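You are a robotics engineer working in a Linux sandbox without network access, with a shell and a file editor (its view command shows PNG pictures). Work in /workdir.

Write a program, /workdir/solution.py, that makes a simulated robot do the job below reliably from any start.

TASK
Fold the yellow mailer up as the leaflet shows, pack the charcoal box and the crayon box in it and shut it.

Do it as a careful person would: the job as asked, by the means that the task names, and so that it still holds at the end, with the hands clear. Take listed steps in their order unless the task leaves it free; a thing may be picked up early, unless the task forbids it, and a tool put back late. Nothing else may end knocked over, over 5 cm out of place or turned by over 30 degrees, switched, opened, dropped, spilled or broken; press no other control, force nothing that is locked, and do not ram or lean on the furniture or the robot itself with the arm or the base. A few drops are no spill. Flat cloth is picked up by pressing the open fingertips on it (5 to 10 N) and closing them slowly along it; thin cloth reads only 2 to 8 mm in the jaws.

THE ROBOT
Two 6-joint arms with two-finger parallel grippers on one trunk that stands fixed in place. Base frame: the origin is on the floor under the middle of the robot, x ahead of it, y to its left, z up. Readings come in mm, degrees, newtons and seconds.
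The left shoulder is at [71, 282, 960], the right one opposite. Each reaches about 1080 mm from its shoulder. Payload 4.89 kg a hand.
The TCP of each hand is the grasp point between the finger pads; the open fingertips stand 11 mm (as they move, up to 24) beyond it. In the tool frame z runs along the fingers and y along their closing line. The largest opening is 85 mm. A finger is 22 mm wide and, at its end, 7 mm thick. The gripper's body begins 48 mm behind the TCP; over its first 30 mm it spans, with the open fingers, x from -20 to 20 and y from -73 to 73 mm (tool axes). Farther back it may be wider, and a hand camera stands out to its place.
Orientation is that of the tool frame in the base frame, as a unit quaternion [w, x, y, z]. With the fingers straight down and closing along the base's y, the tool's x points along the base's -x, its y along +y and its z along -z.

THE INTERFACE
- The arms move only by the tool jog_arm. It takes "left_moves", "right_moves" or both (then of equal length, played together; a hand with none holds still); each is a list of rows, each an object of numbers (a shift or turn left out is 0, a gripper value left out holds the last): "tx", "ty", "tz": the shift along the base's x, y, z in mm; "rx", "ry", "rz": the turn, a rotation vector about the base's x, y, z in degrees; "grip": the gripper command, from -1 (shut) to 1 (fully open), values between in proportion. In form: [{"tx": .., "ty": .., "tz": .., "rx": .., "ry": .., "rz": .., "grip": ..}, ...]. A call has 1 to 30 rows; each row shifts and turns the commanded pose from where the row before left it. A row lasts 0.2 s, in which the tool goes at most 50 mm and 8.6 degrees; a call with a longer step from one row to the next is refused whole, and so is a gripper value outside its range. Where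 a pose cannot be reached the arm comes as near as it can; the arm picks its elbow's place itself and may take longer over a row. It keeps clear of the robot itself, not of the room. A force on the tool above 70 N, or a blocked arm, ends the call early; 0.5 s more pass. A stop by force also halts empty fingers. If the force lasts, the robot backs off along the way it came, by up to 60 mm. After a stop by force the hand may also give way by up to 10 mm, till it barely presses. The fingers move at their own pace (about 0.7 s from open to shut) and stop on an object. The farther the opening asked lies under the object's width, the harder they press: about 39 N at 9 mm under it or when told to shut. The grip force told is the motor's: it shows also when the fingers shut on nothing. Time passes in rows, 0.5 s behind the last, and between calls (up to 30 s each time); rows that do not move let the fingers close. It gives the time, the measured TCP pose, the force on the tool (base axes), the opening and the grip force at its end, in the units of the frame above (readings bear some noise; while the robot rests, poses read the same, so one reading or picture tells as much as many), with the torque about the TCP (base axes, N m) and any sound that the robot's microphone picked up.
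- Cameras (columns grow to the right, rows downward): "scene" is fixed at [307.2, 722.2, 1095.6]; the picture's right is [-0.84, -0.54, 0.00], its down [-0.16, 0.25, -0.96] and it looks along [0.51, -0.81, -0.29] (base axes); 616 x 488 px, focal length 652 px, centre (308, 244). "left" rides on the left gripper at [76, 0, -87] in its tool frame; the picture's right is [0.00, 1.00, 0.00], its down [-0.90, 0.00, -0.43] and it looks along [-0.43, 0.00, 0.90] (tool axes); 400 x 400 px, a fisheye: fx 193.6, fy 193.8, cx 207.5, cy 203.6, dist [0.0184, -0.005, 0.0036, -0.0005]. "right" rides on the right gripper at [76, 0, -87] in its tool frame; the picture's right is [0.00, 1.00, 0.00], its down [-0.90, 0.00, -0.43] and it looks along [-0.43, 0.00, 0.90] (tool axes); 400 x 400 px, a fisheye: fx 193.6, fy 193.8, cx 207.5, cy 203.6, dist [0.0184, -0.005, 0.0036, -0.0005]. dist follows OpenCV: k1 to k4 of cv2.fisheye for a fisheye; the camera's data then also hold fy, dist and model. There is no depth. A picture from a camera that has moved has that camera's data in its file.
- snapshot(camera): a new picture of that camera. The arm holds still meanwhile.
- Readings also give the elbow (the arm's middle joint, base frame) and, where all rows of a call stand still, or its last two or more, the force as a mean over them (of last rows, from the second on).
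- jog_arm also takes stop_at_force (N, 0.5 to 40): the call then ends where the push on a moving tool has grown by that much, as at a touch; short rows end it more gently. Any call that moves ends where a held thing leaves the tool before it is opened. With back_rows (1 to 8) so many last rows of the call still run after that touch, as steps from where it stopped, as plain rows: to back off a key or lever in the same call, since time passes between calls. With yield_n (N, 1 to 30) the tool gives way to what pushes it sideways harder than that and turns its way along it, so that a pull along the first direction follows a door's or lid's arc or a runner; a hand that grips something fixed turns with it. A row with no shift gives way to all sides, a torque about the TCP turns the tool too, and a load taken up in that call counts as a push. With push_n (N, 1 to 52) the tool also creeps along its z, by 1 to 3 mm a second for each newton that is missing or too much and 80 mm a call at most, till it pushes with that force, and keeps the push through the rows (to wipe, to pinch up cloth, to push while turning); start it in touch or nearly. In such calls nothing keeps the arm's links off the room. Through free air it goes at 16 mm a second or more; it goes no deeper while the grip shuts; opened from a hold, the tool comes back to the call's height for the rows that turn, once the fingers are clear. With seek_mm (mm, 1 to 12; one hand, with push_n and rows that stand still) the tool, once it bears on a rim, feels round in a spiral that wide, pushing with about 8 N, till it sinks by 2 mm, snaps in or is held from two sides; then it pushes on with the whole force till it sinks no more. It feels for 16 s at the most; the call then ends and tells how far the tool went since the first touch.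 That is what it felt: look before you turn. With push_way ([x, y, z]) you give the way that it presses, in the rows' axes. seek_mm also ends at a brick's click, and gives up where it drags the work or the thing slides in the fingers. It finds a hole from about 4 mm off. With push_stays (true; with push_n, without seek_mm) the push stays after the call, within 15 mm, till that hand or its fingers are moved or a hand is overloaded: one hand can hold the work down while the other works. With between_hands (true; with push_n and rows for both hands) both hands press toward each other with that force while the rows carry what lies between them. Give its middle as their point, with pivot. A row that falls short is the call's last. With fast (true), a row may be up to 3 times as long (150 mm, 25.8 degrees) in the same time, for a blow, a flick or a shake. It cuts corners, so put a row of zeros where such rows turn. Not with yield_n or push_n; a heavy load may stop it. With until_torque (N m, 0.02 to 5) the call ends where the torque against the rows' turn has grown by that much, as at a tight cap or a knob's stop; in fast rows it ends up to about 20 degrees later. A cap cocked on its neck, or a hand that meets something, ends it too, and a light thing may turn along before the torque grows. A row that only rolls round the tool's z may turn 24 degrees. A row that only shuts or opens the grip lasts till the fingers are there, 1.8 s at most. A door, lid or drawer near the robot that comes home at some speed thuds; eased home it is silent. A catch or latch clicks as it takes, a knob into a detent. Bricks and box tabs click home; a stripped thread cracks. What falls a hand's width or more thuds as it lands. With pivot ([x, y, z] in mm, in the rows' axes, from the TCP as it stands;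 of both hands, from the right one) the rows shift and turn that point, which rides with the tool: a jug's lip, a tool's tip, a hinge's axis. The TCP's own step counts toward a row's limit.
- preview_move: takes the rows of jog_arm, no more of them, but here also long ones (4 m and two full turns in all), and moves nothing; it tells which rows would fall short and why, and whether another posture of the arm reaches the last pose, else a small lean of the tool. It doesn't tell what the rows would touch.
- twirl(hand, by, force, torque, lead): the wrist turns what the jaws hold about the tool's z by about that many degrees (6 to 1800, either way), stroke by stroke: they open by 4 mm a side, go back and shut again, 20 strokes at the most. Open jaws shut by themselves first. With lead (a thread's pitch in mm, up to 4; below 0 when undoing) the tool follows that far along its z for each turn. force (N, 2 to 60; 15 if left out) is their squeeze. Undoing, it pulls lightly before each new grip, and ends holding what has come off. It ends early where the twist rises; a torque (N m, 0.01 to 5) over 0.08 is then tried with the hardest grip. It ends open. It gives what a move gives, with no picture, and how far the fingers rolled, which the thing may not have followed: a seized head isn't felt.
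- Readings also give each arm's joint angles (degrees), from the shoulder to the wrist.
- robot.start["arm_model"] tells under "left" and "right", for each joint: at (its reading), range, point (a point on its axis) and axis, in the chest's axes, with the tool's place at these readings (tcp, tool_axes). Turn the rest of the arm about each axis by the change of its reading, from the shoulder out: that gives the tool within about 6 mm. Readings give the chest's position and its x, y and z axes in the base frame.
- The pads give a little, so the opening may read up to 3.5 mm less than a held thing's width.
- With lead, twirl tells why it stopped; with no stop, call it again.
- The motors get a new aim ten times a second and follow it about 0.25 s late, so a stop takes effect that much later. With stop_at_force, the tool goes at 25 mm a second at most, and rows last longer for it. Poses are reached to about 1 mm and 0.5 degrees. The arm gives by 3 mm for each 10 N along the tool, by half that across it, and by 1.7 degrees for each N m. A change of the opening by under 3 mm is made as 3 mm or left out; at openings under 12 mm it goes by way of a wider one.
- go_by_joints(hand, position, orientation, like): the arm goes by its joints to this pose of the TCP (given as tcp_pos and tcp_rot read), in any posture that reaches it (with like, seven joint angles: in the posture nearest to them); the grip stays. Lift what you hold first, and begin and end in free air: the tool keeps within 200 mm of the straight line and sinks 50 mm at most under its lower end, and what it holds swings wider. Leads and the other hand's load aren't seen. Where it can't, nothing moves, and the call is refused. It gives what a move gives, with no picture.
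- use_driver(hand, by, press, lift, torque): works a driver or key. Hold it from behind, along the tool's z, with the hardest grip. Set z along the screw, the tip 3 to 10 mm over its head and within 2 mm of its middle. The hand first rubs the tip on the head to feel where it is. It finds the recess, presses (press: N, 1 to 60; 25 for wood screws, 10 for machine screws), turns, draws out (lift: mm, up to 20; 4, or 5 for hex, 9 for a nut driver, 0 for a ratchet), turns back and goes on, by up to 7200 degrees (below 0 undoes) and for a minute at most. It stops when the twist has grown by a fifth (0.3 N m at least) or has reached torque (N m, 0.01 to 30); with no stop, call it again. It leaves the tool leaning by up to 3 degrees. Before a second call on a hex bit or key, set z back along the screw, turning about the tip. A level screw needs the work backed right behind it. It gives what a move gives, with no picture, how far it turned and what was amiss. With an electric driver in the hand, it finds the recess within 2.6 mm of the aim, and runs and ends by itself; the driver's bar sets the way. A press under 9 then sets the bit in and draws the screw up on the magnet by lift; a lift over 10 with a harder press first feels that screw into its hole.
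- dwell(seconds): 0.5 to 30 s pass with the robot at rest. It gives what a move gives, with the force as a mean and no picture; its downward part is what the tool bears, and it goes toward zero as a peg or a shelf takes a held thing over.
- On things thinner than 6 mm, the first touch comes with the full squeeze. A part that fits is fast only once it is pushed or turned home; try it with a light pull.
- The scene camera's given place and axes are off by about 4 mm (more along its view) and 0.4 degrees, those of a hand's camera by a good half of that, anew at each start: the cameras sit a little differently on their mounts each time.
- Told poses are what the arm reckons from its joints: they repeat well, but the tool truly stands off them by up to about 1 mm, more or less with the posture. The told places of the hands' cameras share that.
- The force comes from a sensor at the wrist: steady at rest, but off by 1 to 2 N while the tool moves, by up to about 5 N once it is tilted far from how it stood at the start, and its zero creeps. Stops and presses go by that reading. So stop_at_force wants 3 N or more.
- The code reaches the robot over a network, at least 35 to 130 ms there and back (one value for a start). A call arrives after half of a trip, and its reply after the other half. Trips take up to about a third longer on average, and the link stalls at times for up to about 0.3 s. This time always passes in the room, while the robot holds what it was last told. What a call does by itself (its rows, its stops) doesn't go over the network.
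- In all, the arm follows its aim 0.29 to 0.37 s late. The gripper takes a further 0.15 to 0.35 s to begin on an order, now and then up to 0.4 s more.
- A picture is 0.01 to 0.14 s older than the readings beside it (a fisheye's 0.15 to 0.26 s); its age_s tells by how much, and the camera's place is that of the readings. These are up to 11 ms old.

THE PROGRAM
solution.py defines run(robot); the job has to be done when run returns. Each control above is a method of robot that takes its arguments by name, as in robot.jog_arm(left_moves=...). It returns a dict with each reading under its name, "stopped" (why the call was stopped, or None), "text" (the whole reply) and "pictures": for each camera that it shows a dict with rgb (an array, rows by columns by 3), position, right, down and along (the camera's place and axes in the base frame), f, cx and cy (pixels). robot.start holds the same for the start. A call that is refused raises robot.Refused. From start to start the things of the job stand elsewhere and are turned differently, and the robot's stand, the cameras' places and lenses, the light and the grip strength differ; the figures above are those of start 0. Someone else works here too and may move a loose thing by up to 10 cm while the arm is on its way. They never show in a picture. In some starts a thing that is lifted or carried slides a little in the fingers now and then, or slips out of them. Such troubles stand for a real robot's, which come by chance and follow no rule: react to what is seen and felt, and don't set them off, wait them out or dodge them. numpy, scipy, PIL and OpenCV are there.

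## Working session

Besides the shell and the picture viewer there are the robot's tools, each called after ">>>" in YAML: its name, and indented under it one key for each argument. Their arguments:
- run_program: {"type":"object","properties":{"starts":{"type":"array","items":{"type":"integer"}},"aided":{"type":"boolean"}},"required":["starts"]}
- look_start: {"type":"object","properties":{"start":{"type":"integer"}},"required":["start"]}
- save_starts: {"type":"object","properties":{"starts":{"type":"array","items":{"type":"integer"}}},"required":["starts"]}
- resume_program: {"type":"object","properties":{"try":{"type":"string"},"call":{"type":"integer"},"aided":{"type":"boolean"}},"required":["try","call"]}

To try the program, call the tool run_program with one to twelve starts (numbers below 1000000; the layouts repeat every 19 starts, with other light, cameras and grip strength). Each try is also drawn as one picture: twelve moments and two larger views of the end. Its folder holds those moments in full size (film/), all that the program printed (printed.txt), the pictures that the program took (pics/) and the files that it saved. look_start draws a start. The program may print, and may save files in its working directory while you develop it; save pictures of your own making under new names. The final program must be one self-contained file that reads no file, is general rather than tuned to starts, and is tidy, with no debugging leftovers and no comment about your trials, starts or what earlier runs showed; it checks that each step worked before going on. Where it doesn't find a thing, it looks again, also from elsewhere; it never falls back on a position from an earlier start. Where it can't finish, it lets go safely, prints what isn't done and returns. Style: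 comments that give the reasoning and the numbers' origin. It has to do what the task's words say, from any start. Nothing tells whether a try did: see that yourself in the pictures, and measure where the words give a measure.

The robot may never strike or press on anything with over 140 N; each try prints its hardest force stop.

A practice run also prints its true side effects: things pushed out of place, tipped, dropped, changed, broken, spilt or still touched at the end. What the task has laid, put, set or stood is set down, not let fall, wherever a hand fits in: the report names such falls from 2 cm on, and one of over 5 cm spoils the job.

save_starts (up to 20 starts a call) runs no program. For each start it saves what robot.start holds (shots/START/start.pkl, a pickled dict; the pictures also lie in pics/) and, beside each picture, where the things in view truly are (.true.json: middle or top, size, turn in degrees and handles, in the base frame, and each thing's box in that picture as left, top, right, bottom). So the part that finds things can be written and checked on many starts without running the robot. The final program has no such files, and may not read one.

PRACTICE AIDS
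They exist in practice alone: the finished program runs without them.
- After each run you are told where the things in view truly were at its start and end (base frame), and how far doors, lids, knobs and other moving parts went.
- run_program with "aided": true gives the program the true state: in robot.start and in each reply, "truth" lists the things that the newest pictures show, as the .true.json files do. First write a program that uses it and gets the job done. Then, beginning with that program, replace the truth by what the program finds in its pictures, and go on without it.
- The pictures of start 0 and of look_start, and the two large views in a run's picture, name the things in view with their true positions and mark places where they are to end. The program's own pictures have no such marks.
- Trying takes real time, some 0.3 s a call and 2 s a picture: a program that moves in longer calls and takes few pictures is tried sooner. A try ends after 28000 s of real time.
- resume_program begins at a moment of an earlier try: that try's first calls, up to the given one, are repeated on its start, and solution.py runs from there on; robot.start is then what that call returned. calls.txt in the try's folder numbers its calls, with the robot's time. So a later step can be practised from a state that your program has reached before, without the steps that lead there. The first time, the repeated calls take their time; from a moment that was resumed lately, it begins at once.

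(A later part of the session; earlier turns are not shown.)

```bash
cd /workdir && cat src/d_job.py
```

```text
# ---------------------------------------------------------------- the job

# The blank is folded square before the robot, the lid away from it. There the base lies on the table,
# the flat lid ends short of the leaflet, and both hands reach all of it.
BENCH = Frame(645, 0, -90)


def pad_pose(point, out, camera, lean, width=85):
    """The edge of the outer pad's tip on a point, the hand leaning outward and closing along out."""
    R = tool_axes(-out * sin(lean) - Z * cos(lean), camera)
    return place(point, R, width, (0, np.sign(R[:, 1] @ out) * width / 2, 0))


def scoop_pose(crease, out, camera, r, a, width=85, lean=45):
    """The outer pad's tip against a flap's underside, r from its crease, when it stands at a degrees."""
    across, up = r * ray(a) + CARD / 2 * ray(a - 90)
    return pad_pose(crease + out * across + Z * (CARD / 2 + up), out, camera, lean, width)


def against(point, normal, R, gap=0):
    """The shut fingertips (22 by 13 mm) laid against the card whose middle passes through a point."""
    return place(point + normal * (CARD / 2 + gap + 11 * abs(normal @ R[:, 0]) + 6.5 * abs(normal @ R[:, 1])), R, 0)


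def backed(pose, by, up=0):
    """A pose drawn back along the fingers, and raised."""
    return pose[0] - pose[1][:, 2] * by + Z * up, pose[1], pose[2]


def about(pose, point, axis, degrees):
    R = rot(axis, degrees)
    return point + R @ (pose[0] - point), R @ pose[1], pose[2]


def side_point(outer, top, inner, r, off=CARD / 2):
    """(u, h) of a point on a side flap's underside, r along the inner wall, with its creases at these angles."""
    way = outer + top + inner
    return (90.8, 1.5) + 61 * ray(outer) + 6.7 * ray(outer + top) + r * ray(way) + off * ray(way - 90)


def lid_point(lid, r, flap=0, beyond=0, off=0):
    """(v, h) of a point r along the lid and beyond that along the tuck flap, off the card's middle."""
    return (53.5, 62.5) + r * ray(90 + lid) + beyond * ray(90 + lid + flap) + off * ray(lid + flap)


def side_creases(s):
    return [f'{HAND[s]} {part}' for part in ('outer wall', 'wall top', 'inner wall')]


class Job:
    """One hand holds the mailer down while the other folds. A crease springs back by almost half of
    its fold, less if it is held for some seconds, so each is folded far past where it is to stay."""

    def __init__(self, robot):
        self.arms = Arms(robot)
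        self.state = {}            # the mailer's place, its creases' angles and the cameras' true mounts
        self.boxes = {}            # name -> where it was last seen
        self.hand_for = {}         # name -> the hand on that box's side
        self.pinching = None       # the hand that holds the upright lid

    @property
    def M(self):
        return frame_of(self.state)

    def angle(self, crease):
        return self.state.get(crease, 0)

    def mounts(self):
        return {key: value for key, value in self.state.items() if isinstance(key, tuple)}

    # -------- looking

    def view_from(self, s, pose):
        self.arms.travel(s, pose, rest=2)
        self.arms.adopt(s)
        return self.arms.view(s)

    def survey(self, x=700, y=230):
        """Both cameras high over the table, tipped forward so that the fingers hide little of it."""
        for s in HAND:
            self.arms.travel(s, (np.array([x, -s * y, TABLE + 280]), rot(Y, -10) @ DOWN, 85), rest=2)
        return [self.arms.view(s) for s in HAND]

    def find(self, thing, state, views=None):
        """Search the whole table for the flat blank or a box, from up to three places."""
        for x, y in ((700, 230), (620, 380), (780, 170)):
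            found, share = locate(views or self.survey(x, y), thing, {**state, **self.mounts()})
            if share > .5:
                return found
            views = None
        raise Failed(f'the {thing} is not to be seen')

    def find_all(self):
        views = self.survey()
        self.state = self.find('mailer', {}, views)
        self.boxes = {name: self.find(name, {'h': 0}, views) for name in BOXES}
        self.hand_for = dict(zip(sorted(BOXES, key=lambda name: self.boxes[name]['y']), (RIGHT, LEFT)))

    def calibrate(self):
        """The cameras sit about 2 mm and 0.2 degrees off their told places. The flat blank, seen from
        several sides and heights, shows by how much. Tells whether it fitted all the pictures."""
        M, views = self.M, []
        for s in HAND:
            for u, v, h, fingers, camera in ((30, 60, 130, (-s * .15, 0, -1), (s, -.2, 0)),
                                             (20, 90, 50, (0, 0, -1), (0, -1, 0)),
                                             (90, 60, 130, (0, 0, -1), (-s, -.3, 0))):
                views.append(self.view_from(s, place(M.at(s * u, v, h), M.tool(fingers, camera), 85)))
            views.append(self.view_from(s, self.perch(s)))
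        spread = {(s, i): 2.5 if i < 3 else .3 for s in HAND for i in range(6)}
        state, share = fit(views, 'mailer', self.state, {'x': 10, 'y': 10, 'yaw': 3, **spread})
        if share > .7:
            self.state = state
        return share > .7

    def perch(self, s):
        """Where a hand waits: beside the mailer, clear of the upright lid and the other hand."""
        return place(self.M.at(s * 175, -15, 135), self.M.tool((-s * .4, .1, -.9), (0, -1, 0)), 85)

    def look(self, hands, creases=(), guesses=((),)):
        """Measure the mailer anew. Each guess gives angles at which the creases just worked may
        stand now, the hoped-for ones first. Gives those creases' angles."""
        guesses = [dict(zip(creases, guess)) for guess in guesses]
        for _ in range(3):
            M, views = self.M, []
            for s in hands:        # from the side for the front and back, from the front for the sides
                aside = place(M.at(s * 235, -5, 125), M.tool((-s * .4, .08, -.9), (-s, -.15, 0)), 85)
                views += [self.view_from(s, aside), self.view_from(s, self.perch(s))]
            state, share = measure(views, self.state, guesses)
            if share > .6:
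                self.state = state
                return [state[crease] for crease in creases]
            # It has been moved or pushed away. Find it from high above, then look again from near by.
            self.let_go()
            self.state, hands = relocate(self.survey(), self.state, guesses), HAND
        raise Failed('the mailer does not look as it should')

    # -------- holding and letting go

    def hold(self, s, point, R, width, spot, force, *approach):
        self.arms.travel(s, *approach, place(point + Z * 4, R, width, spot))
        self.arms.bear_down(s, force)

    def withdraw(self, s):
        """Let go of the mailer and rise out of its walls, along the fingers and then away to the side."""
        arms = self.arms
        if s in arms.pressing:
            arms.let_up(s)
        if s == self.pinching or arms.holds(s):
            arms.grip(s, min(85, arms.width(s) + 30))
        if s == self.pinching:
            arms.move(s, backed(arms.aim[s], 60))
            self.pinching = None
        out = backed(arms.aim[s], 40, 50)
        arms.move(s, out, (out[0] + np.array([-15, -s * 90, 30]), *out[1:]))

    def leave(self, s):
        self.withdraw(s)
        self.arms.travel(s, self.perch(s))

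    def let_go(self):
        """Free both hands, whatever they were doing. A box is first set down where it came from."""
        arms = self.arms
        for name, s in self.hand_for.items():
            if s == arms.carrying:
                with suppress(Setback):
                    arms.shift(s, Z * 25)
                    self.put_aside(name)
        arms.carrying = None
        for s in HAND:
            if arms.aim[s][0][2] < TABLE + 260:
                with suppress(Setback):
                    self.withdraw(s)

    def work_with(self, s):
        """Have the other hand press the base down within the walls, leaning away from this one."""
        if s in self.arms.pressing:
            self.leave(s)
            self.look([s])
        if -s not in self.arms.pressing:
            M = self.M
            R = M.tool((s * sin(15), sin(4), -1), (-s, 0, 0))
            way_in = [place(M.at(-s * u, v, h), R, 0) for u, v, h in ((130, -35, 170), (50, -10, 110), (40, -2, 70))]
            self.hold(-s, M.at(-s * 28, -2, CARD), R, 0, (10, 0, 0), 25, *way_in)

    # -------- the boxes

    def pick(self, name, along=0):
        """Take a box across its width, so far along from its middle, and lift it just off the table."""
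        arms, s, width = self.arms, self.hand_for[name], BOXES[name][1]

        def over(h, opening):
            return place(np.array([box['x'], box['y'], TABLE + h]) + R[:, 0] * along, R, opening)
        for _ in range(4):         # it may be moved while the hand is on its way, so it is measured from just above
            box = self.boxes[name]
            R = rot(Z, wrap(box['yaw'], 180)) @ DOWN
            arms.travel(s, over(130, 85))
            seen, share = locate([self.view_from(s, over(50, 85))], name, {**box, **self.mounts()})
            if share < .5:
                arms.shift(s, Z * 150)
                self.boxes[name] = self.find(name, box)
                continue
            self.boxes[name], turn = seen, wrap(seen['yaw'] - box['yaw'], 180)
            if np.hypot(seen['x'] - box['x'], seen['y'] - box['y']) + abs(turn) < 20:
                break
        else:
            raise Failed(f'the {name} is not where it is seen from above')
        box, R = seen, rot(Z, turn) @ R
        arms.move(s, over(26, width + 26), speed=15)
        if arms.move(s, over(5, width + 26), speed=5, touch=8):
            raise Blocked(f'the fingers came down on the {name}')
        # 4 mm under its width the carton is held with 10 to 20 N, which does it no harm.
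        arms.move(s, over(5, width + 6), over(5, width - 4), rest=4)
        arms.carrying = s
        arms.move(s, over(14, width - 4), speed=5, rest=2)

    def set_down(self, s, spread):
        """Lower what is carried till it bears on something, and open the fingers by spread."""
        arms = self.arms
        arms.shift(s, -Z * 14, speed=2.5, touch=4)
        arms.carrying = None
        arms.grip(s, arms.aim[s][2] + spread, rest=4)

    def siding(self, name):
        """A box's place outside the circle that the blank sweeps (235 mm) and the hands' room round it."""
        s = self.hand_for[name]
        return np.array([690, -s * max(380, -s * self.M.at(0, 45, 0)[1] + 305), TABLE])

    def put_aside(self, name):
        """Bring the carried box to its siding, as low as it is, so that a slip would do no harm."""
        arms, s = self.arms, self.hand_for[name]
        p, R, width = arms.aim[s]
        spot = self.siding(name)
        low = place(spot + Z * 14, DOWN, width)
        arms.travel(s, (np.append(low[0][:2], p[2]), DOWN, width), low, speed=25, rest=1)
        self.set_down(s, 26)
        self.boxes[name].update(x=spot[0], y=spot[1], yaw=0)
        arms.shift(s, Z * 120)

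    def park(self, name):
        self.pick(name)
        self.put_aside(name)

    def parked(self, name):
        box = self.boxes[name] = self.find(name, self.boxes[name], [self.arms.view(self.hand_for[name])])
        return np.linalg.norm(frame_of(box).origin - self.siding(name)) < 30

    # -------- bringing the blank before the robot

    def drag(self, goal):
        """Slide the flat blank toward a goal under the shut fingertips of both hands."""
        arms, start = self.arms, self.M
        turn = wrap(goal.yaw - start.yaw)

        def on_the_way(f):
            middle = start.at(0, 45, 0) * (1 - f) + goal.at(0, 45, 0) * f
            return Frame(*(middle - rot(Z, start.yaw + turn * f) @ (0, 45, 0))[:2], start.yaw + turn * f)
        # Two spots well inside the card, within reach, and side by side far enough for both hands.
        card = np.zeros((600, 600), np.uint8)
        for _, _, _, outline in PANELS.values():
            cv2.fillPoly(card, [np.round(outline[:, :2] + 300).astype(np.int32)], 1)
        inside = cv2.distanceTransform(cv2.dilate(card, np.ones((3, 3), np.uint8)), cv2.DIST_L2, 5)[::10, ::10] >= 25
        spots = np.array([(u * 10 - 300, v * 10 - 300, CARD) for v, u in np.argwhere(inside)])
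        track = np.stack([F.origin + spots @ F.R.T for F in map(on_the_way, (0, .5, 1))])
        reachable = (track[..., 0].min(0) > 600) & (track[..., 0].max(0) < 830)
        if not reachable.any():
            raise Failed('the blank is out of reach')
        spots, x, y = spots[reachable], track[:, reachable, 0], track[:, reachable, 1]
        score = (np.minimum((y[:, :, None] - y[:, None]).min(0), 260) - .15 * abs(x[1, :, None] - x[1])
                 - .1 * abs(y[1, :, None] + y[1] - 2 * on_the_way(.5).at(0, 45, 0)[1]))
        spot = dict(zip((LEFT, RIGHT), spots[list(np.unravel_index(score.argmax(), score.shape))]))

        def both(*stations):
            return {s: [place(on_the_way(f).at(*spot[s]) + Z * up, rot(Z, turn * (f - .5)) @ DOWN, 0)
                        for f, up in stations] for s in HAND}
        arms.go(both((0, 90), (0, 6)))
        arms.go(both((0, -5)), speed=5, rest=2)        # about 10 N a hand
        arms.go(both(*((f, -5) for f in np.linspace(.1, 1, 10))), speed=12, rest=1)
        arms.go(both((1, 5), (1, 90)))

    def on_bench(self):
        return abs(wrap(BENCH.yaw - self.M.yaw)) < 3 and np.linalg.norm(BENCH.origin - self.M.origin) < 10

    def square_up(self):
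        """The card lags behind the fingers, so it is measured and slid again till it lies right."""
        for _ in range(7):
            self.state = self.find('mailer', self.state)
            turn = wrap(BENCH.yaw - self.M.yaw)
            if self.on_bench():
                return
            if abs(turn) < 60:
                self.drag(BENCH)
            else:                  # in strokes of under 60 degrees, with the far edge kept short of the leaflet
                F = Frame(0, 0, self.M.yaw + turn / (abs(turn) // 60 + 1))
                far = max((outline @ F.R[0]).max() for _, _, _, outline in PANELS.values())
                self.drag(Frame(905 - far, -F.at(0, 45, 0)[1], F.yaw))
        raise Blocked('the blank does not follow the fingers')

    def squared(self):
        self.state = self.find('mailer', self.state, [self.arms.view(s) for s in HAND])
        return self.on_bench() and self.calibrate()

    # -------- the front and back walls

    def lift_edge(self, s, crease, out, length, camera, push):
        """Raise a flap that lies flat. No finger gets under it, but a pad pressed on its cut edge takes
        it along by friction, to 48 degrees. It springs back to about 15."""
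        arms = self.arms

        def pad(r, h):
            return pad_pose(crease + out * r + Z * h, out, camera, 5)
        arms.travel(s, pad(length + 6, 110), pad(length + 6, 8), rest=2)
        for more in (1, 1.25, 1.5):
            arms.adopt(s)
            zero = arms.force(s)
< truncated lines 317-476 >
...       """How high a side flap's free edge stands over the table."""
        return side_point(*map(self.angle, side_creases(s)), 60)[1]

    def raise_side(self, s):
        """Lift a side flap, till it stays high enough for the shut fingers to get under it."""
        self.work_with(s)
        arms, M = self.arms, self.M
        for e, end in END.items():
            if self.angle(f'{end} wall') < 81:
                self.nudge(s, e)

        def under(u, h):
            return pad_pose(M.at(s * u, 0, h), s * M.U, -M.V, 45)
        self.get_under(s, M.at(s * 151.8, 0, 0), s * M.U, 66.7, -M.V, 10, self.flap_height(s))
        curl = [under(*side_point(outer, 18, 5, 36)) for outer in (10, 25, 40, 52, 64)]
        arms.move(s, under(205, 5), *curl, speed=8, rest=3)
        arms.move(s, *curl[3:0:-1], under(235, 25), under(245, 70), speed=15)

    def side_is_raised(self, s):
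        self.look([s], side_creases(s), ((28, 1, 16), (0, 0, 10)))
        return self.flap_height(s) > 35

    def curl_in(self, s):
        """Stand the outer wall up and swing the inner wall down over the ears. The jaws end astride both."""
        arms, M = self.arms, self.M
        outer, top, inner = map(self.angle, side_creases(s))

        def inner_pad(point, lean=45, width=0):
            R = M.tool((-s * sin(lean), sin(5), -cos(lean)), (0, -1, 0))
            return place(M.at(s * point[0], 0, point[1]), R, width, (0, -np.sign(R[:, 1] @ M.U) * s * width / 2, 0))

        def astride(top, inner, r, lean=45):           # the other pad's tip lies on the outer wall
            point = side_point(89.5, top, inner, r)
            return inner_pad(point, lean, (92.8 - point[0]) / cos(lean))
        if top + inner < 65:
            arms.travel(s, inner_pad((245, 90)), inner_pad((235, 14)))
            arms.move(s, inner_pad((200, 15)), *(inner_pad(side_point(a, 12, 4, r, 7))
                                                 for a, r in ((30, 28), (52, 22), (74, 16))), speed=9)
            # Of the two creases at the wall's top, the one that gives first grows softer and takes the whole
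            # bend. That should be the outer one, so the pad pushes close to them.
            for station in ((22, 10, 13), (45, 12, 10), (70, 14, 9), (95, 18, 9, 43)):
                arms.move(s, astride(*station), speed=5, turn=4)
            arms.move(s, astride(120, 22, 9, 38), speed=5, turn=4, rest=8)
        else:                      # once curled, the flap fits between the open jaws
            behind = partial(scoop_pose, M.at(s * 90.8, 0, 0), s * M.U, -M.V, 44)
            arms.travel(s, backed(behind(outer - 15), 60, 60), backed(behind(outer - 15), 30))
            arms.move(s, *map(behind, np.linspace(outer - 15, 89, 6)), speed=8)
            arms.move(s, astride(60, 60, 22, 35), speed=6, turn=4, rest=4)
        arms.move(s, astride(100, 46, 22, 25), astride(97, 54, 38, 12), astride(92, 62, 52, 0), speed=6, turn=4, rest=2)

    def roll_side(self, s):
        """Roll a side wall in, squeeze its three layers (9.6 mm) together and drive its two tabs home."""
        self.work_with(s)
        arms, M = self.arms, self.M

        def clamp(width, h, v=22):     # tilted along the wall, so that at h = 23 the palm meets the wall's top
            return place(M.at(s * (92.3 - max(width, 9.6) / 2), v, h), M.tool((0, 1, -1), (0, -1, 0)), width)
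        if self.angle(side_creases(s)[0]) > 80:        # it stands already, on its tabs
            arms.travel(s, clamp(27, 130, 0), clamp(27, 85, 0))
        else:
            arms.clicks = 0
            self.curl_in(s)
        arms.move(s, clamp(27, 24), speed=6, turn=4, rest=1)
        squeeze = (23, 25), (19, 27), (15, 29), (10, 31), (5, 33), (0, 35), (0, 37)
        for grip in (6, 3):
            for width, h in squeeze:                   # the tabs drag on the base, so the hand eases up meanwhile
                arms.move(s, clamp(width, h), rest=3)
                if arms.width(s) < 10:
                    break
            for h in range(26, 0, -5):                 # in a light grip the inner wall can slide; 48 N at the most
                if arms.clicks < 2:
                    arms.move(s, clamp(grip, h), rest=3)
            arms.move(s, (*arms.pose(s)[:2], arms.aim[s][2]), speed=8)
            if arms.clicks >= 2:
                break
            squeeze = squeeze[2:]
        arms.grip(s, 30, rest=4)
        p, R, _ = clamp(30, 85, 0)
        arms.move(s, (p, R, 30), (p + M.way(s * 45, -10, 30), R, 30))

    def side_is_rolled(self, s):
        """Each tab clicks as it locks. A wall whose tabs have missed their slots may stand on them for
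        a while, or springs out to about 50 degrees."""
        locked, home = self.arms.clicks >= 2, (89.6, 82, 97)
        if locked:                 # the wall's top has pressed the ears down, and with them these walls upright
            self.state.update({f'{end} wall': 88 for end in END.values()})
        stands = self.look([s], side_creases(s), (home, (50, 40, 72), (45, 5, 25)))[0] > 80
        if stands:
            self.state.update(zip(side_creases(s), home))
        return stands and locked

    # -------- packing

    def berth(self, name):
        """The crayon box goes crosswise on the base, the charcoal box lengthwise on top of it. So the
        hand (146 mm wide when open) fits in, and the boxes leave room for the wings and the tuck flap."""
        v, turn, floor = (4, 90, CARD) if name == 'crayon box' else (-13, 0, CARD + 17)
        x, y, _ = self.M.at(0, v, 0)
        return {'x': x, 'y': y, 'yaw': self.M.yaw + turn, 'h': floor}

    def pack(self, name):
        arms, s, width = self.arms, self.hand_for[name], BOXES[name][1]
        for hand in list(arms.pressing):
            self.leave(hand)
            self.look(HAND)
        M, berth = self.M, self.berth(name)
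        # The crayon box is held off its middle, which keeps the hand away from the upright lid.
        R, along = (M.tool(-Z, (0, -1, 0)), 10) if name == 'crayon box' else (M.tool(-Z, (s, 0, 0)), 0)
        v = M.local(frame_of(berth).origin)[1] - along

        def hand(u, v, h, opening=width - 4):
            return place(M.at(s * u, v, h), R, opening)
        self.pick(name, along)
        arms.travel(s, hand(230, -35, 14), hand(185, -35, 84), hand(0, -35, 84), hand(0, v, 84), speed=25)
        if arms.move(s, hand(0, v, berth['h'] + 14), speed=5, rest=1, touch=8):
            raise Blocked(f'the {name} does not go in')
        self.set_down(s, 11)
        arms.move(s, hand(0, v, 70, width + 7), hand(0, -35, 95, width + 7), hand(180, -35, 130, width + 7), speed=15)

    def packed(self, name):
        """Within the walls all light is yellowish, so a box is told only by not being card."""
        self.look(HAND)
        M, s = self.M, self.hand_for[name]
        view = self.view_from(s, place(M.at(s * 20, -25, 150), M.tool((0, .1, -1), (0, -1, 0)), 85))
        self.arms.travel(s, self.perch(s))
        top = view.covered({0: view.outlines(name, {**self.berth(name), **self.mounts()})[0]}) > 0
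        if view.looks['mailer'][top].mean() < .25:
            return True
        self.boxes[name] = self.find(name, {'h': 0})
        return False

    # -------- the lid

    def pinch_lid(self, s):
        """Hold the upright lid from above, across the tuck flap's crease (167 mm up). The palm
        stays just clear of the flap's edge (222 mm)."""
        if self.pinching == s:
            return

        def hand(u, v, h, width):
            return place(self.M.at(s * u, v, h), self.M.tool(-Z, (s, 0, 0)), width)
        self.arms.travel(s, hand(190, -15, 245, 70), hand(20, 55, 245, 70), hand(20, 55, 168, 70))
        self.pinching = s
        self.arms.move(s, hand(20, 55, 162, 35), hand(20, 55, 154, 15), hand(20, 55, 154, 0), speed=5, rest=4)
        if self.arms.width(s) < 1.5:
            raise Slipped('the lid is not between the pads')

    def wing(self, s):
        """The wings must stand a little inward, or they would land on the side walls."""
        M = self.M

        def finger(a, r=35, gap=0):
            return against(M.at(s * (79.8 + r * cos(a)), 55 - r * sin(a), 117), M.way(s * sin(a), cos(a), 0),
                           self.sweeper(s, a, (-5, 0, 18)), gap)
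        if self.pinching == s:
            self.leave(s)
        self.pinch_lid(-s)
        self.arms.move(s, place(M.at(s * 230, 20, 190), self.perch(s)[1], 0))
        self.sweep(s, finger, 170, 110)

    def wing_is_in(self, s):
        return self.look([s], [f'{HAND[s]} lid wing'], ([95], [5]))[0] > 80

    def hold_rim(self):
        """Press the right wall's top with both fingertips, leaning outward so that the lid passes by."""
        M = self.M
        R = M.tool((-sin(23), 0, -cos(23)), (1, 0, 0))
        self.hold(RIGHT, M.at(84.5, -4, 66), R, 64, (-11, 0, 0), 22,
                  place(M.at(170, -4, 150), R, 64), place(M.at(110, -4, 90), R, 64))

    def at_lid(self, point, pitch, width, spot=(0, 0, 0)):
        """The left hand at a point (v, h), its fingers pitched from straight down toward the back."""
        return place(self.M.at(-12, *point), rot(self.M.U, pitch) @ self.M.tool(-Z, (LEFT, 0, 0)), width, spot)

    def bend_flap(self):
        """Fold the tuck flap to 104 degrees only: its spring against the front wall is what keeps the lid shut.
        The lid is leaned back meanwhile, since a hand pitched beyond 80 degrees brings its wrist onto the table."""
        arms, lid, flap = self.arms, 0, 0

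        def on_flap(lid, flap, r=18, width=0):
            return self.at_lid(lid_point(lid, 104.7, flap, r), lid + flap, width)
        if not self.pinching:      # after a miss the lid hangs half open; the lower pad lifts it by the flap's edge
            flap = self.angle('tuck flap')
            lid = min(self.angle('lid'), 60 - flap)
            lift = [self.at_lid(lid_point(a, 104.7, flap, 55.3), lid + flap, 60, (0, -off, -22))
                    for a, off in zip(np.linspace(self.angle('lid'), lid, 6), (10, 26, 28, 28, 28, 28))]
            arms.travel(LEFT, backed(lift[0], 80, 70), backed(lift[0], 60))
            self.pinching = LEFT
            arms.move(LEFT, *lift, on_flap(lid, flap, 25, 16), speed=8, rest=2)
        arms.grip(LEFT, 16, rest=2)
        arms.move(LEFT, on_flap(lid, flap, width=16), on_flap(lid, flap), speed=12, rest=4)
        if arms.width(LEFT) < 1.5:
            raise Slipped('the tuck flap is not between the pads')
        arms.move(LEFT, *(on_flap(*angles) for angles in np.linspace((lid, flap), (-30, 104), 20)), speed=10, turn=5, rest=5)
        arms.move(LEFT, *(on_flap(*angles) for angles in np.linspace((-30, 104), (8, 57), 8)), speed=10, turn=5, rest=1)
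        arms.grip(LEFT, 24)
        arms.move(LEFT, on_flap(3, 57, 80, 24), speed=15)
        self.pinching = None

    def shut_lid(self):
        """One pad pushes the lid over. The other bends the tuck flap to 118 degrees, so that its edge
        passes inside the front wall; then the lid is pressed home."""
        arms = self.arms

        def on_lid(lid, r, pitch, width, off=1.5):
            return self.at_lid(lid_point(lid, r, off=off), pitch, width, (0, width / 2, 0))

        def astride(lid, flap, r):
            span = lid_point(lid, 74.7, off=1.5) - lid_point(lid, 104.7, flap, r, 1.5)
            return on_lid(lid, 74.7, np.degrees(np.arctan2(span[1], span[0])), np.hypot(*span))
        self.hold_rim()
        if self.angle('lid') < 70:                     # beyond that, the flap is in the box already
            self.bend_flap()
            arms.move(LEFT, on_lid(0, 190, 0, 85, 10), on_lid(-18, 150, -22, 85), on_lid(-18, 92, -22, 85), speed=25)
            arms.move(LEFT, *(on_lid(lid, r, -22, 85) for lid, r in ((0, 90), (20, 85), (30, 82), (40, 80), (48, 77))), speed=8)
            for flap, r in ((50, 44), (65, 40), (80, 36), (95, 32), (105, 30), (118, 29)):
                arms.move(LEFT, astride(48, flap, r), speed=6, turn=4, rest=2)
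                if arms.width(LEFT) > arms.aim[LEFT][2] + 8:
                    raise Blocked("the tuck flap's edge is caught on the pad")
            arms.move(LEFT, *(astride(lid, 118, 29) for lid in (54, 60, 66)), speed=5, rest=2)
            width = arms.aim[LEFT][2]
            arms.move(LEFT, on_lid(66, 74.7, 15, width), on_lid(67, 74.7, 0, width), speed=6, turn=4)
        else:
            arms.travel(LEFT, backed(on_lid(60, 80, -8, 30), 60), on_lid(60, 80, -8, 30))
        arms.move(LEFT, *(on_lid(lid, 80, -8, 30) for lid in (75, 83, 88, 92, 95)), speed=5, rest=5)
        arms.move(LEFT, on_lid(80, 80, -8, 30), speed=5)
        arms.shift(LEFT, self.M.way(-60, 0, 80))
        self.leave(RIGHT)

    def lid_is_shut(self):
        """A lid whose flap has missed the box springs half open."""
        return self.look(HAND, ('lid', 'tuck flap'), ((91, 88), (50, 60), (55, 0), (0, 52), (0, 0)))[0] > 79

    # -------- the whole

    def steps(self):
        """In the leaflet's order: what is to be done, the way to do it, and the check that it is."""
        def step(words, act, check, *which):
            return words, partial(act, *which), partial(check, *which)
        steps = [step(f'put the {name} aside', self.park, self.parked, name) for name in BOXES]
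        steps += [step('lay the blank square', self.square_up, self.squared),
                  step('fold up the back wall', self.back_wall, self.back_wall_stands),
                  step('fold up the front wall', self.front_wall, self.front_wall_stands)]
        steps += [step(f'fold in the {HAND[s]} ears', self.ears, self.ears_are_in, s) for s in (RIGHT, LEFT)]
        for s in (LEFT, RIGHT):
            steps += [step(f'raise the {HAND[s]} side', self.raise_side, self.side_is_raised, s),
                      step(f'roll in the {HAND[s]} wall', self.roll_side, self.side_is_rolled, s)]
        steps += [step(f'pack the {name}', self.pack, self.packed, name) for name in BOXES]
        steps += [step(f'fold in the {HAND[s]} wing', self.wing, self.wing_is_in, s) for s in (LEFT, RIGHT)]
        return steps + [step('shut the lid', self.shut_lid, self.lid_is_shut)]

    def insist(self, words, act, check):
        """Do a step till its check passes, four times at most."""
        for _ in range(4):
            try:
                act()
            except Setback as setback:
                print(f'While trying to {words}: {setback}')
                self.let_go()
            try:
                if check():
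                    return
            except Setback:
                self.let_go()
        raise Failed(f'could not {words}')


def run(robot):
    job = Job(robot)
    todo = job.steps()
    try:
        job.find_all()
        while todo:
            job.insist(*todo[0])
            del todo[0]
        print('The mailer is folded, packed and shut.')
    except Failed as failure:
        job.let_go()
        print(f'Stopped, as {failure}. Not done:', ', '.join(words for words, _, _ in todo))
```

```bash
cd /workdir && sed -n 314,480p src/d_job.py
```

```text
        for more in (1, 1.25, 1.5):
            arms.adopt(s)
            zero = arms.force(s)
            # The edge is only 3 mm high, so the table's true height is felt first.
            arms.move(s, pad(length + 6, -2), speed=4, rest=3)
            floor = -2 + np.clip((arms.force(s) - zero)[2] / arms.STIFFNESS - .3, 0, 3)
            arms.move(s, pad(length + 6, floor), pad(length - 2, floor), speed=4)
            start = [pad((length - 2) * cos(a), floor + length * sin(a)) for a in (0, 0, 0, 0, 0, 0, 2, 4, 6, 9, 12, 15)]
            arms.push_along(s, start, -out, push * more + zero @ out)
            if (arms.force(s) - zero) @ out > 3:       # the edge is still on the pad
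                break
            arms.move(s, pad(length + 8, 35), pad(length + 6, 8), rest=2)
        else:
            raise Slipped('a flap could not be lifted off the table')
        # The arm is softer downward than sideways, so the arc narrows to keep up the push.
        off = arms.aim[s][0] - pad(0, 0)[0]
        r, first = np.hypot(off @ out, off[2]), np.degrees(np.arctan2(off[2], off @ out))
        arms.move(s, *(pad(*(r - (a - first) / 20) * ray(a)) for a in np.linspace(first, 48, 12)), speed=7, rest=2)
        arms.shift(s, out * 20 + Z * 6, rest=1)
        arms.adopt(s)

    def get_under(self, s, crease, out, length, camera, push, height):
        """Bring the outer pad's tip (7 mm thick) low before a flap whose edge is now at that height."""
        if height < 10:
            self.lift_edge(s, crease, out, length, camera, push)
        else:
            self.arms.travel(s, pad_pose(crease + out * (length + 20) + Z * 130, out, camera, 22))
        self.arms.move(s, scoop_pose(crease, out, camera, length + 20, 24, lean=22),
                       pad_pose(crease + out * (length + 12) + Z * 5.5, out, camera, 45))

    def pinch_wing(self):
        """Take the lid's right wing by its faces, folded up by 50 degrees. Gives the hand's pose."""
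        arms, M = self.arms, self.M
        crease = M.at(79.8, 176, 0)
        under = partial(scoop_pose, crease, M.U, -M.V)

        def on_wing(width):        # skewed in the wing's plane, which keeps the wrist from its dead point
            p, R, _ = under(18, 50, 0, 40)
            return about(under(18, 50, width, 40), p + R[:, 2] * tip_reach(0), M.way(-sin(50), 0, cos(50)), 15)
        R = M.tool((sin(35), 0, -cos(35)), (1, 0, 0))
        self.hold(LEFT, M.at(-10, 176, CARD), R, 0, (-10, 0, 0), 30, place(M.at(-10, 176, 130), R, 0))
        self.get_under(RIGHT, crease, M.U, 51.3, -M.V, 10, 51.3 * sin(self.angle('right lid wing')))
        arms.move(RIGHT, under(40, 9), under(38, 20, 70, 40), under(34, 35, 55, 40), under(28, 50, 40, 40),
                  *map(on_wing, (40, 20, 3, 0)), speed=8, rest=4)
        if arms.width(RIGHT) < 1.5:
            raise Slipped("the lid's wing is not between the pads")
        arms.let_up(LEFT)
        arms.move(LEFT, backed(arms.aim[LEFT], 40, 40))
        return on_wing(0)

    def raise_lid(self, pinch):
        """Swing the lid and the back wall up by the pinched wing, and leave the wing flat again."""
        arms, M = self.arms, self.M
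        raised = [about(pinch, M.at(0, 54, 1.5), M.U, a) for a in range(4, 89, 4)]
        arms.move(RIGHT, *raised, speed=10)
        # Bent forward, the wing would catch the side wall later; bent back to -20 degrees it rests flat.
        wing = partial(about, raised[-1], M.at(79.8, 54, 1.5), M.way(0, cos(88), sin(88)))
        arms.move(RIGHT, *map(wing, range(5, 71, 5)), speed=10, rest=5)
        arms.move(RIGHT, wing(50), turn=5)
        arms.grip(RIGHT, 30)
        arms.move(RIGHT, backed(arms.aim[RIGHT], 70))

    def back_wall(self):
        """The back wall has no free edge. It is raised by the lid beyond it, then pushed over from behind."""
        arms, M = self.arms, self.M
        pinch = self.pinch_wing() if self.angle('back wall') < 25 else None
        R = M.tool((0, sin(48), -cos(48)), (0, -1, 0))             # leaning so far that the lid swings past upright
        self.hold(LEFT, M.at(0, -40, CARD), R, 85, (10, 0, 0), 32, place(M.at(0, -40, 100), R, 85))
        if pinch:
            self.raise_lid(pinch)
        R = M.tool((-.78, -.45, -.43), (0, -.8, .6))

        def behind(a, u=55):
            return place(M.at(u, *(54, 1.5) + 50 * ray(a) + 12 * ray(a - 90)), R, 0)
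        arms.travel(RIGHT, *(place(M.at(u, 130, h), R, 0) for u, h in ((200, 90), (170, 19), (55, 19))))
        # The wall's ears meet the side flaps at 140 degrees. Held there, it comes to rest at about 82.
        arms.move(RIGHT, *map(behind, (35, 45, 60, 75, 90, 100, 110, 120, 130, 138, 146, 153)), speed=9)
        arms.wait(7)
        arms.move(RIGHT, *map(behind, (140, 120, 100, 80, 60)), behind(50, 170), speed=15)
        arms.shift(RIGHT, M.way(60, 0, 100))
        arms.let_up(LEFT)
        arms.move(LEFT, backed(arms.aim[LEFT], 40, 60))
        arms.travel(LEFT, self.perch(LEFT))

    def back_wall_stands(self):
        guesses = (82, 0, 3), (40, 0, 3), (0, 0, 17)
        return self.look([RIGHT], ('back wall', 'lid', 'right lid wing'), guesses)[0] > 68

    def front_wall(self):
        arms, M = self.arms, self.M
        if LEFT not in arms.pressing:      # well back on the base, where the wall doesn't reach at 140 degrees
            R = M.tool((sin(30) * cos(14), sin(14), -cos(30) * cos(14)), (0, -1, 0))
            self.hold(LEFT, M.at(-25, 25, CARD), R, 0, (0, -6 * np.sign(R[2, 1]), 0), 30,
                      place(M.at(-40, -10, 110), R, 0), place(M.at(-25, 20, 40), R, 0))
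        crease = M.at(40, -54, 0)

        def under(a, r=47):        # the jaws narrow as they come over the base, to stay off the back wall
            return scoop_pose(crease, -M.V, M.U, r, a, np.interp(a, (90, 120), (85, 40)))
        # This long crease takes 3.5 N at the edge, and the pads' friction is 0.5: 14 N is twice the need.
        self.get_under(RIGHT, crease, -M.V, 60.6, M.U, 14, 60.6 * sin(self.angle('front wall')))
        arms.move(RIGHT, under(7, 52), *map(under, range(20, 151, 10)), speed=8)
        arms.wait(7)
        arms.move(RIGHT, *map(under, range(140, 39, -20)), speed=12)
        arms.move(RIGHT, backed(arms.aim[RIGHT], 40, 80))

    def front_wall_stands(self):
        return self.look([RIGHT], ['front wall'], ([82], [15]))[0] > 68

    # -------- the ears

    def sweeper(self, s, a, twist):
        """Axes for sweep: the hand leans outward by 45 degrees and swings a little with the flap."""
        psi = np.interp(a, (0, 90, 150), twist)
        return self.M.tool((-s * cos(psi), sin(psi), -1), (0, -1, 0))

    def sweep(self, s, finger, top, back):
        """Push a flap round its upright crease to top degrees with the shut fingertips, and let it spring back."""
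        arms = self.arms
        start = finger(-10, 40, 6)
        arms.travel(s, backed(start, back), backed(start, 40), start)
        arms.move(s, *map(finger, (*range(0, top - 5, 15), top)), speed=9)
        arms.wait(4)
        arms.move(s, *map(finger, (top - 15, 120, 100, 80, 65)), backed(finger(65), back), speed=20)

    def ear(self, s, e):
        """Pushed low down, the ear bends its wall outward least. From 153 degrees it comes back to 88."""
        M, wall = self.M, self.angle(f'{END[e]} wall')
        up, inward = M.way(0, e * cos(wall), sin(wall)), M.way(0, -e * sin(wall), cos(wall))

        def finger(a, r=34, gap=0):
            point = M.at(s * 87.5, e * 54, 1.5) + up * 11 + (s * M.U * cos(a) + inward * sin(a)) * r
            R = self.sweeper(s, a, (-5, 0, 18) if e == BACK else (5, 0, -5))
            p = against(point, s * M.U * sin(a) - inward * cos(a), R, gap)[0]
            return np.append(p[:2], TABLE + 13 - R[2, 2] * tip_reach(0)), R, 0
        self.sweep(s, finger, 153, 130)

    def ears(self, s):
        self.work_with(s)
        for e, end in END.items():
            if self.angle(f'{HAND[s]} {end} ear') < 50:
                self.ear(s, e)

    def ears_are_in(self, s):
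        creases = [f'{HAND[s]} {end} ear' for end in END.values()]
        return min(self.look([s], creases, ((88, 88), (88, 5), (5, 88), (5, 5)))) >= 50

    # -------- the side walls

    def nudge(self, s, e):
        """Push the front or back wall upright again. Leaning out, it tips its ears up into the side wall's fold."""
        M = self.M
        R = M.tool((-s * .78, -.45, -.43), (0, -.8, .6)) if e == BACK else M.tool((-s * .5, .45, -.74), (0, -1, 0))

        def finger(a):
            return against(M.at(s * 62, e * (54 + 48 * cos(a)), 1.5 + 48 * sin(a)), M.way(0, e * sin(a), -cos(a)), R)
        way_in = backed(finger(55), 110, 70), backed(finger(55), 90), finger(55)
        self.arms.travel(s, *way_in)
        self.arms.move(s, finger(75), finger(91), speed=6, rest=10)
        self.arms.move(s, finger(75), *way_in[::-1], speed=25)
        self.state[f'{END[e]} wall'] = 82

    def flap_height(self, s):
        """How high a side flap's free edge stands over the table."""
        return side_point(*map(self.angle, side_creases(s)), 60)[1]

    def raise_side(self, s):
        """Lift a side flap, till it stays high enough for the shut fingers to get under it."""
```

```bash
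cd /workdir && cat src/a_base.py src/c_arms.py
```

```text
from contextlib import suppress
from functools import partial

import cv2
import numpy as np
from scipy.spatial.transform import Rotation

TABLE = 740.0                      # height of the table top in the base frame
X, Y, Z = np.eye(3)
LEFT, RIGHT = -1, 1                # a side of the mailer, and the hand that works on it
FRONT, BACK = -1, 1
HAND = {LEFT: 'left', RIGHT: 'right'}
END = {FRONT: 'front', BACK: 'back'}


class Failed(Exception):
    """The job can't go on."""


class Setback(Failed):
    """Something went wrong that another try may mend."""


class Slipped(Setback):
    """What the fingers were to hold has left them."""


class Blocked(Setback):
    """A hand ran into something, or could not get where it was sent."""


# ---------------------------------------------------------------- geometry

def sin(degrees):
    return np.sin(np.radians(degrees))


def cos(degrees):
    return np.cos(np.radians(degrees))


def ray(degrees):
    return np.array([cos(degrees), sin(degrees)])


def wrap(degrees, period=360):
    return (degrees + period / 2) % period - period / 2


def unit(v):
    return np.asarray(v, float) / np.linalg.norm(v)


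def rot(axis, degrees):
    x, y, z = unit(axis)
    k = np.array([[0, -z, y], [z, 0, -x], [-y, x, 0]])
    return np.eye(3) + sin(degrees) * k + (1 - cos(degrees)) * k @ k


def turn_of(R):
    """The rotation vector of R, in degrees."""
    return np.degrees(Rotation.from_matrix(R).as_rotvec())


def turned(vector):
    """The rotation matrix of a rotation vector in degrees."""
    return Rotation.from_rotvec(np.radians(vector)).as_matrix()


class Frame:
    """Axes of a thing on the table. For the mailer: u along its length to the right,
    v from the front wall toward the lid, h up from the table; the origin under the base's middle."""

    def __init__(self, x, y, yaw):
        self.origin, self.yaw, self.R = np.array([x, y, TABLE]), yaw, rot(Z, yaw)
        self.U, self.V = self.R[:, 0], self.R[:, 1]

    def way(self, u, v, h):
        return self.R @ np.array([u, v, h], float)

    def at(self, u, v, h):
        return self.origin + self.way(u, v, h)

    def local(self, point):
        return (point - self.origin) @ self.R

    def tool(self, fingers, camera):
        """Tool axes with the fingers along one way and the camera toward another."""
        return tool_axes(self.way(*fingers), self.way(*camera))


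def tool_axes(fingers, camera):
    z = unit(fingers)
    x = unit(camera - z * (camera @ z))
    return np.stack([x, np.cross(z, x), z], 1)


DOWN = tool_axes(-Z, -X)


def tip_reach(width):
    """How far the fingertips stand beyond the TCP: they swing on 57 mm links, 11 open, 24 shut."""
    return np.sqrt(57 ** 2 - (width / 2 - 5) ** 2) - 32.4


def place(point, R, width, spot=(0, 0, 0)):
    """The pose (TCP, axes, opening) that puts a spot of the hand on a point.
    The spot is given in tool axes from the middle between the fingertips."""
    return point - R @ (np.array(spot, float) + [0, 0, tip_reach(width)]), R, width


# ---------------------------------------------------------------- moving

def blend(a, b, f):
    return a[0] + (b[0] - a[0]) * f, turned(turn_of(b[1] @ a[1].T) * f) @ a[1], a[2] + (b[2] - a[2]) * f


def swing(a, b):
    """Poses from a to b that never roll the camera through the far side, where the last joint ends."""
    def lean_and_roll(R):
        axis = np.cross(-Z, R[:, 2])
        lean = axis / max(np.linalg.norm(axis), 1e-9) * np.degrees(np.arctan2(np.linalg.norm(axis), -R[2, 2]))
        return np.append(lean, turn_of(turned(-lean) @ R @ DOWN.T)[2])
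    first, last = lean_and_roll(a[1]), lean_and_roll(b[1])
    poses = []
    for f in np.linspace(0, 1, int(np.linalg.norm(last - first) / 7.5) + 2)[1:]:
        k = first + (last - first) * f
        poses.append((a[0] + (b[0] - a[0]) * f, turned(k[:3]) @ rot(Z, k[3]) @ DOWN, a[2] + (b[2] - a[2]) * f))
    return poses


class Arms:
    """Takes the hands through poses (TCP, tool axes, opening) and keeps track of what they were told."""

    STIFFNESS = 2.4                # N per mm that a hand is sent into something fixed

    def __init__(self, robot):
        self.robot, self.reading = robot, robot.start
        self.aim = {s: self.pose(s) for s in HAND}
        self.pressing = {}         # hand -> the force with which it holds the mailer down
        self.carrying = None       # the hand that has a box
        self.clicks = 0

    def pose(self, s):
        r, hand = self.reading, HAND[s]
        R = Rotation.from_quat(np.roll(r[hand + '_tcp_rot'], -1)).as_matrix()
        return np.array(r[hand + '_tcp_pos'], float), R, min(85, r[hand + '_width'])

    def force(self, s):
        return np.array(self.reading[HAND[s] + '_ft_force'], float)

    def width(self, s):
        return self.reading[HAND[s] + '_width']

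    def holds(self, s):
        """Whether the fingers squeeze something; their force shows also when they are shut on nothing."""
        return self.width(s) > 1.5 and self.reading[HAND[s] + '_finger_force'] > 1.5

    def adopt(self, *hands):
        """Take the measured poses as the commanded ones."""
        for s in hands:
            self.aim[s] = (*self.pose(s)[:2], self.aim[s][2])

    def jog(self, steps, **options):
        """One call of jog_arm; each step holds a pose for every hand that moves. Tells why it stopped."""
        rows = {HAND[s] + '_moves': [] for s in steps[0]}
        for step in steps:
            for s, (p, R, width) in step.items():
                change = np.round([*(p - self.aim[s][0]), *turn_of(R @ self.aim[s][1].T)], 4)
                row = dict(zip(('tx', 'ty', 'tz', 'rx', 'ry', 'rz'), map(float, change)))
                if abs(width - self.aim[s][2]) > 1e-6:
                    row['grip'] = float(np.clip(width / 42.5 - 1, -1, 1))
                rows[HAND[s] + '_moves'].append(row)
                self.aim[s] = p, R, width
        try:
            self.reading = self.robot.jog_arm(**rows, **options)
        except self.robot.Refused as refusal:
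            self.aim = {s: self.pose(s) for s in HAND}
            raise Blocked(refusal) from None
        self.clicks += str(self.reading.get('heard')).count('click')
        return self.reading['stopped']

    def go(self, paths, speed=40, turn=8, rest=0, touch=None):
        """Take each hand along its path (all of one length), at most speed mm and turn degrees a row,
        then stand still for rest rows. With touch (N), end at such a push and tell whether one came."""
        here, steps = {s: self.aim[s] for s in paths}, []
        for poses in zip(*paths.values()):
            there = dict(zip(paths, poses))
            rows = max(max(np.linalg.norm(there[s][0] - here[s][0]) / speed, abs(there[s][2] - here[s][2]) / 20,
                           np.linalg.norm(turn_of(there[s][1] @ here[s][1].T)) / turn, 1) for s in paths)
            for f in np.linspace(0, 1, int(np.ceil(rows - 1e-6)) + 1)[1:]:
                steps.append({s: blend(here[s], there[s], f) for s in paths})
            here = there
        steps += [here] * rest
        while steps:
            part, steps = steps[:30], steps[30:]
            stopped = self.jog(part, **({'stop_at_force': touch} if touch else {}))
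            if not stopped:
                continue
            self.adopt(*HAND)
            if 'left the tool' not in stopped:
                if touch:
                    return True
                raise Blocked(stopped)
            if self.carrying in paths and not self.holds(self.carrying):
                self.carrying = None
                raise Slipped(stopped)
            # Card that slides between the pads also counts as a held thing leaving them. Go on from there.
            for s, force in self.pressing.items():
                if self.force(s)[2] < force / 2:
                    self.bear_down(s, force)
            done = np.argmin([sum(np.linalg.norm(step[s][0] - self.aim[s][0]) for s in paths) for step in part])
            left = part[done + 1:] + steps or [here]
            return self.go({s: [step[s] for step in left] for s in paths}, 48, 8.4, touch=touch)
        if self.carrying in paths and not self.holds(self.carrying):
            self.carrying = None
            raise Slipped('the fingers are empty')
        for s in paths:
            short, load = np.linalg.norm(self.pose(s)[0] - here[s][0]), np.linalg.norm(self.force(s))
            if short > 2.5 + load / 2 and load < 5:
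                self.adopt(s)
            if short > 30:
                raise Blocked(f'the {HAND[s]} hand fell {short:.0f} mm short')
        return False

    def move(self, s, *path, **how):
        return self.go({s: path}, **how)

    def travel(self, s, first, *path, **how):
        """Like move, where the first pose may be turned far from the present one."""
        return self.move(s, *swing(self.aim[s], first), *path, **how)

    def shift(self, s, by, **how):
        p, R, width = self.aim[s]
        return self.move(s, (p + by, R, width), **how)

    def grip(self, s, width, rest=3):
        self.move(s, (*self.aim[s][:2], width), rest=rest)

    def wait(self, seconds):
        self.reading = self.robot.dwell(seconds=seconds)

    def push_along(self, s, path, way, force):
        """One row for each pose of the path, while the hand keeps up a push along way."""
        self.jog([{s: pose} for pose in path], push_n=float(force), push_way=list(map(float, way)))
        self.adopt(s)

    def bear_down(self, s, force):
        """Press straight down from just above the work, and keep it up while the other hand works."""
        self.jog([{s: self.aim[s]}] * 10, push_n=force, push_way=[0, 0, -1], push_stays=True)
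        self.adopt(s)
        self.pressing[s] = force

    def let_up(self, s):
        """End a press. Its aim lies up to 15 mm under the hand."""
        self.pressing.pop(s, None)
        self.jog([{s: (self.aim[s][0] + Z * up, *self.aim[s][1:])} for up in (8, 16, 26, 26)])
        self.adopt(s)

    def view(self, s):
        shot = self.robot.snapshot(camera=HAND[s])['pictures'][HAND[s]]
        return View(shot, s, {hand: self.pose(hand) for hand in HAND})
```

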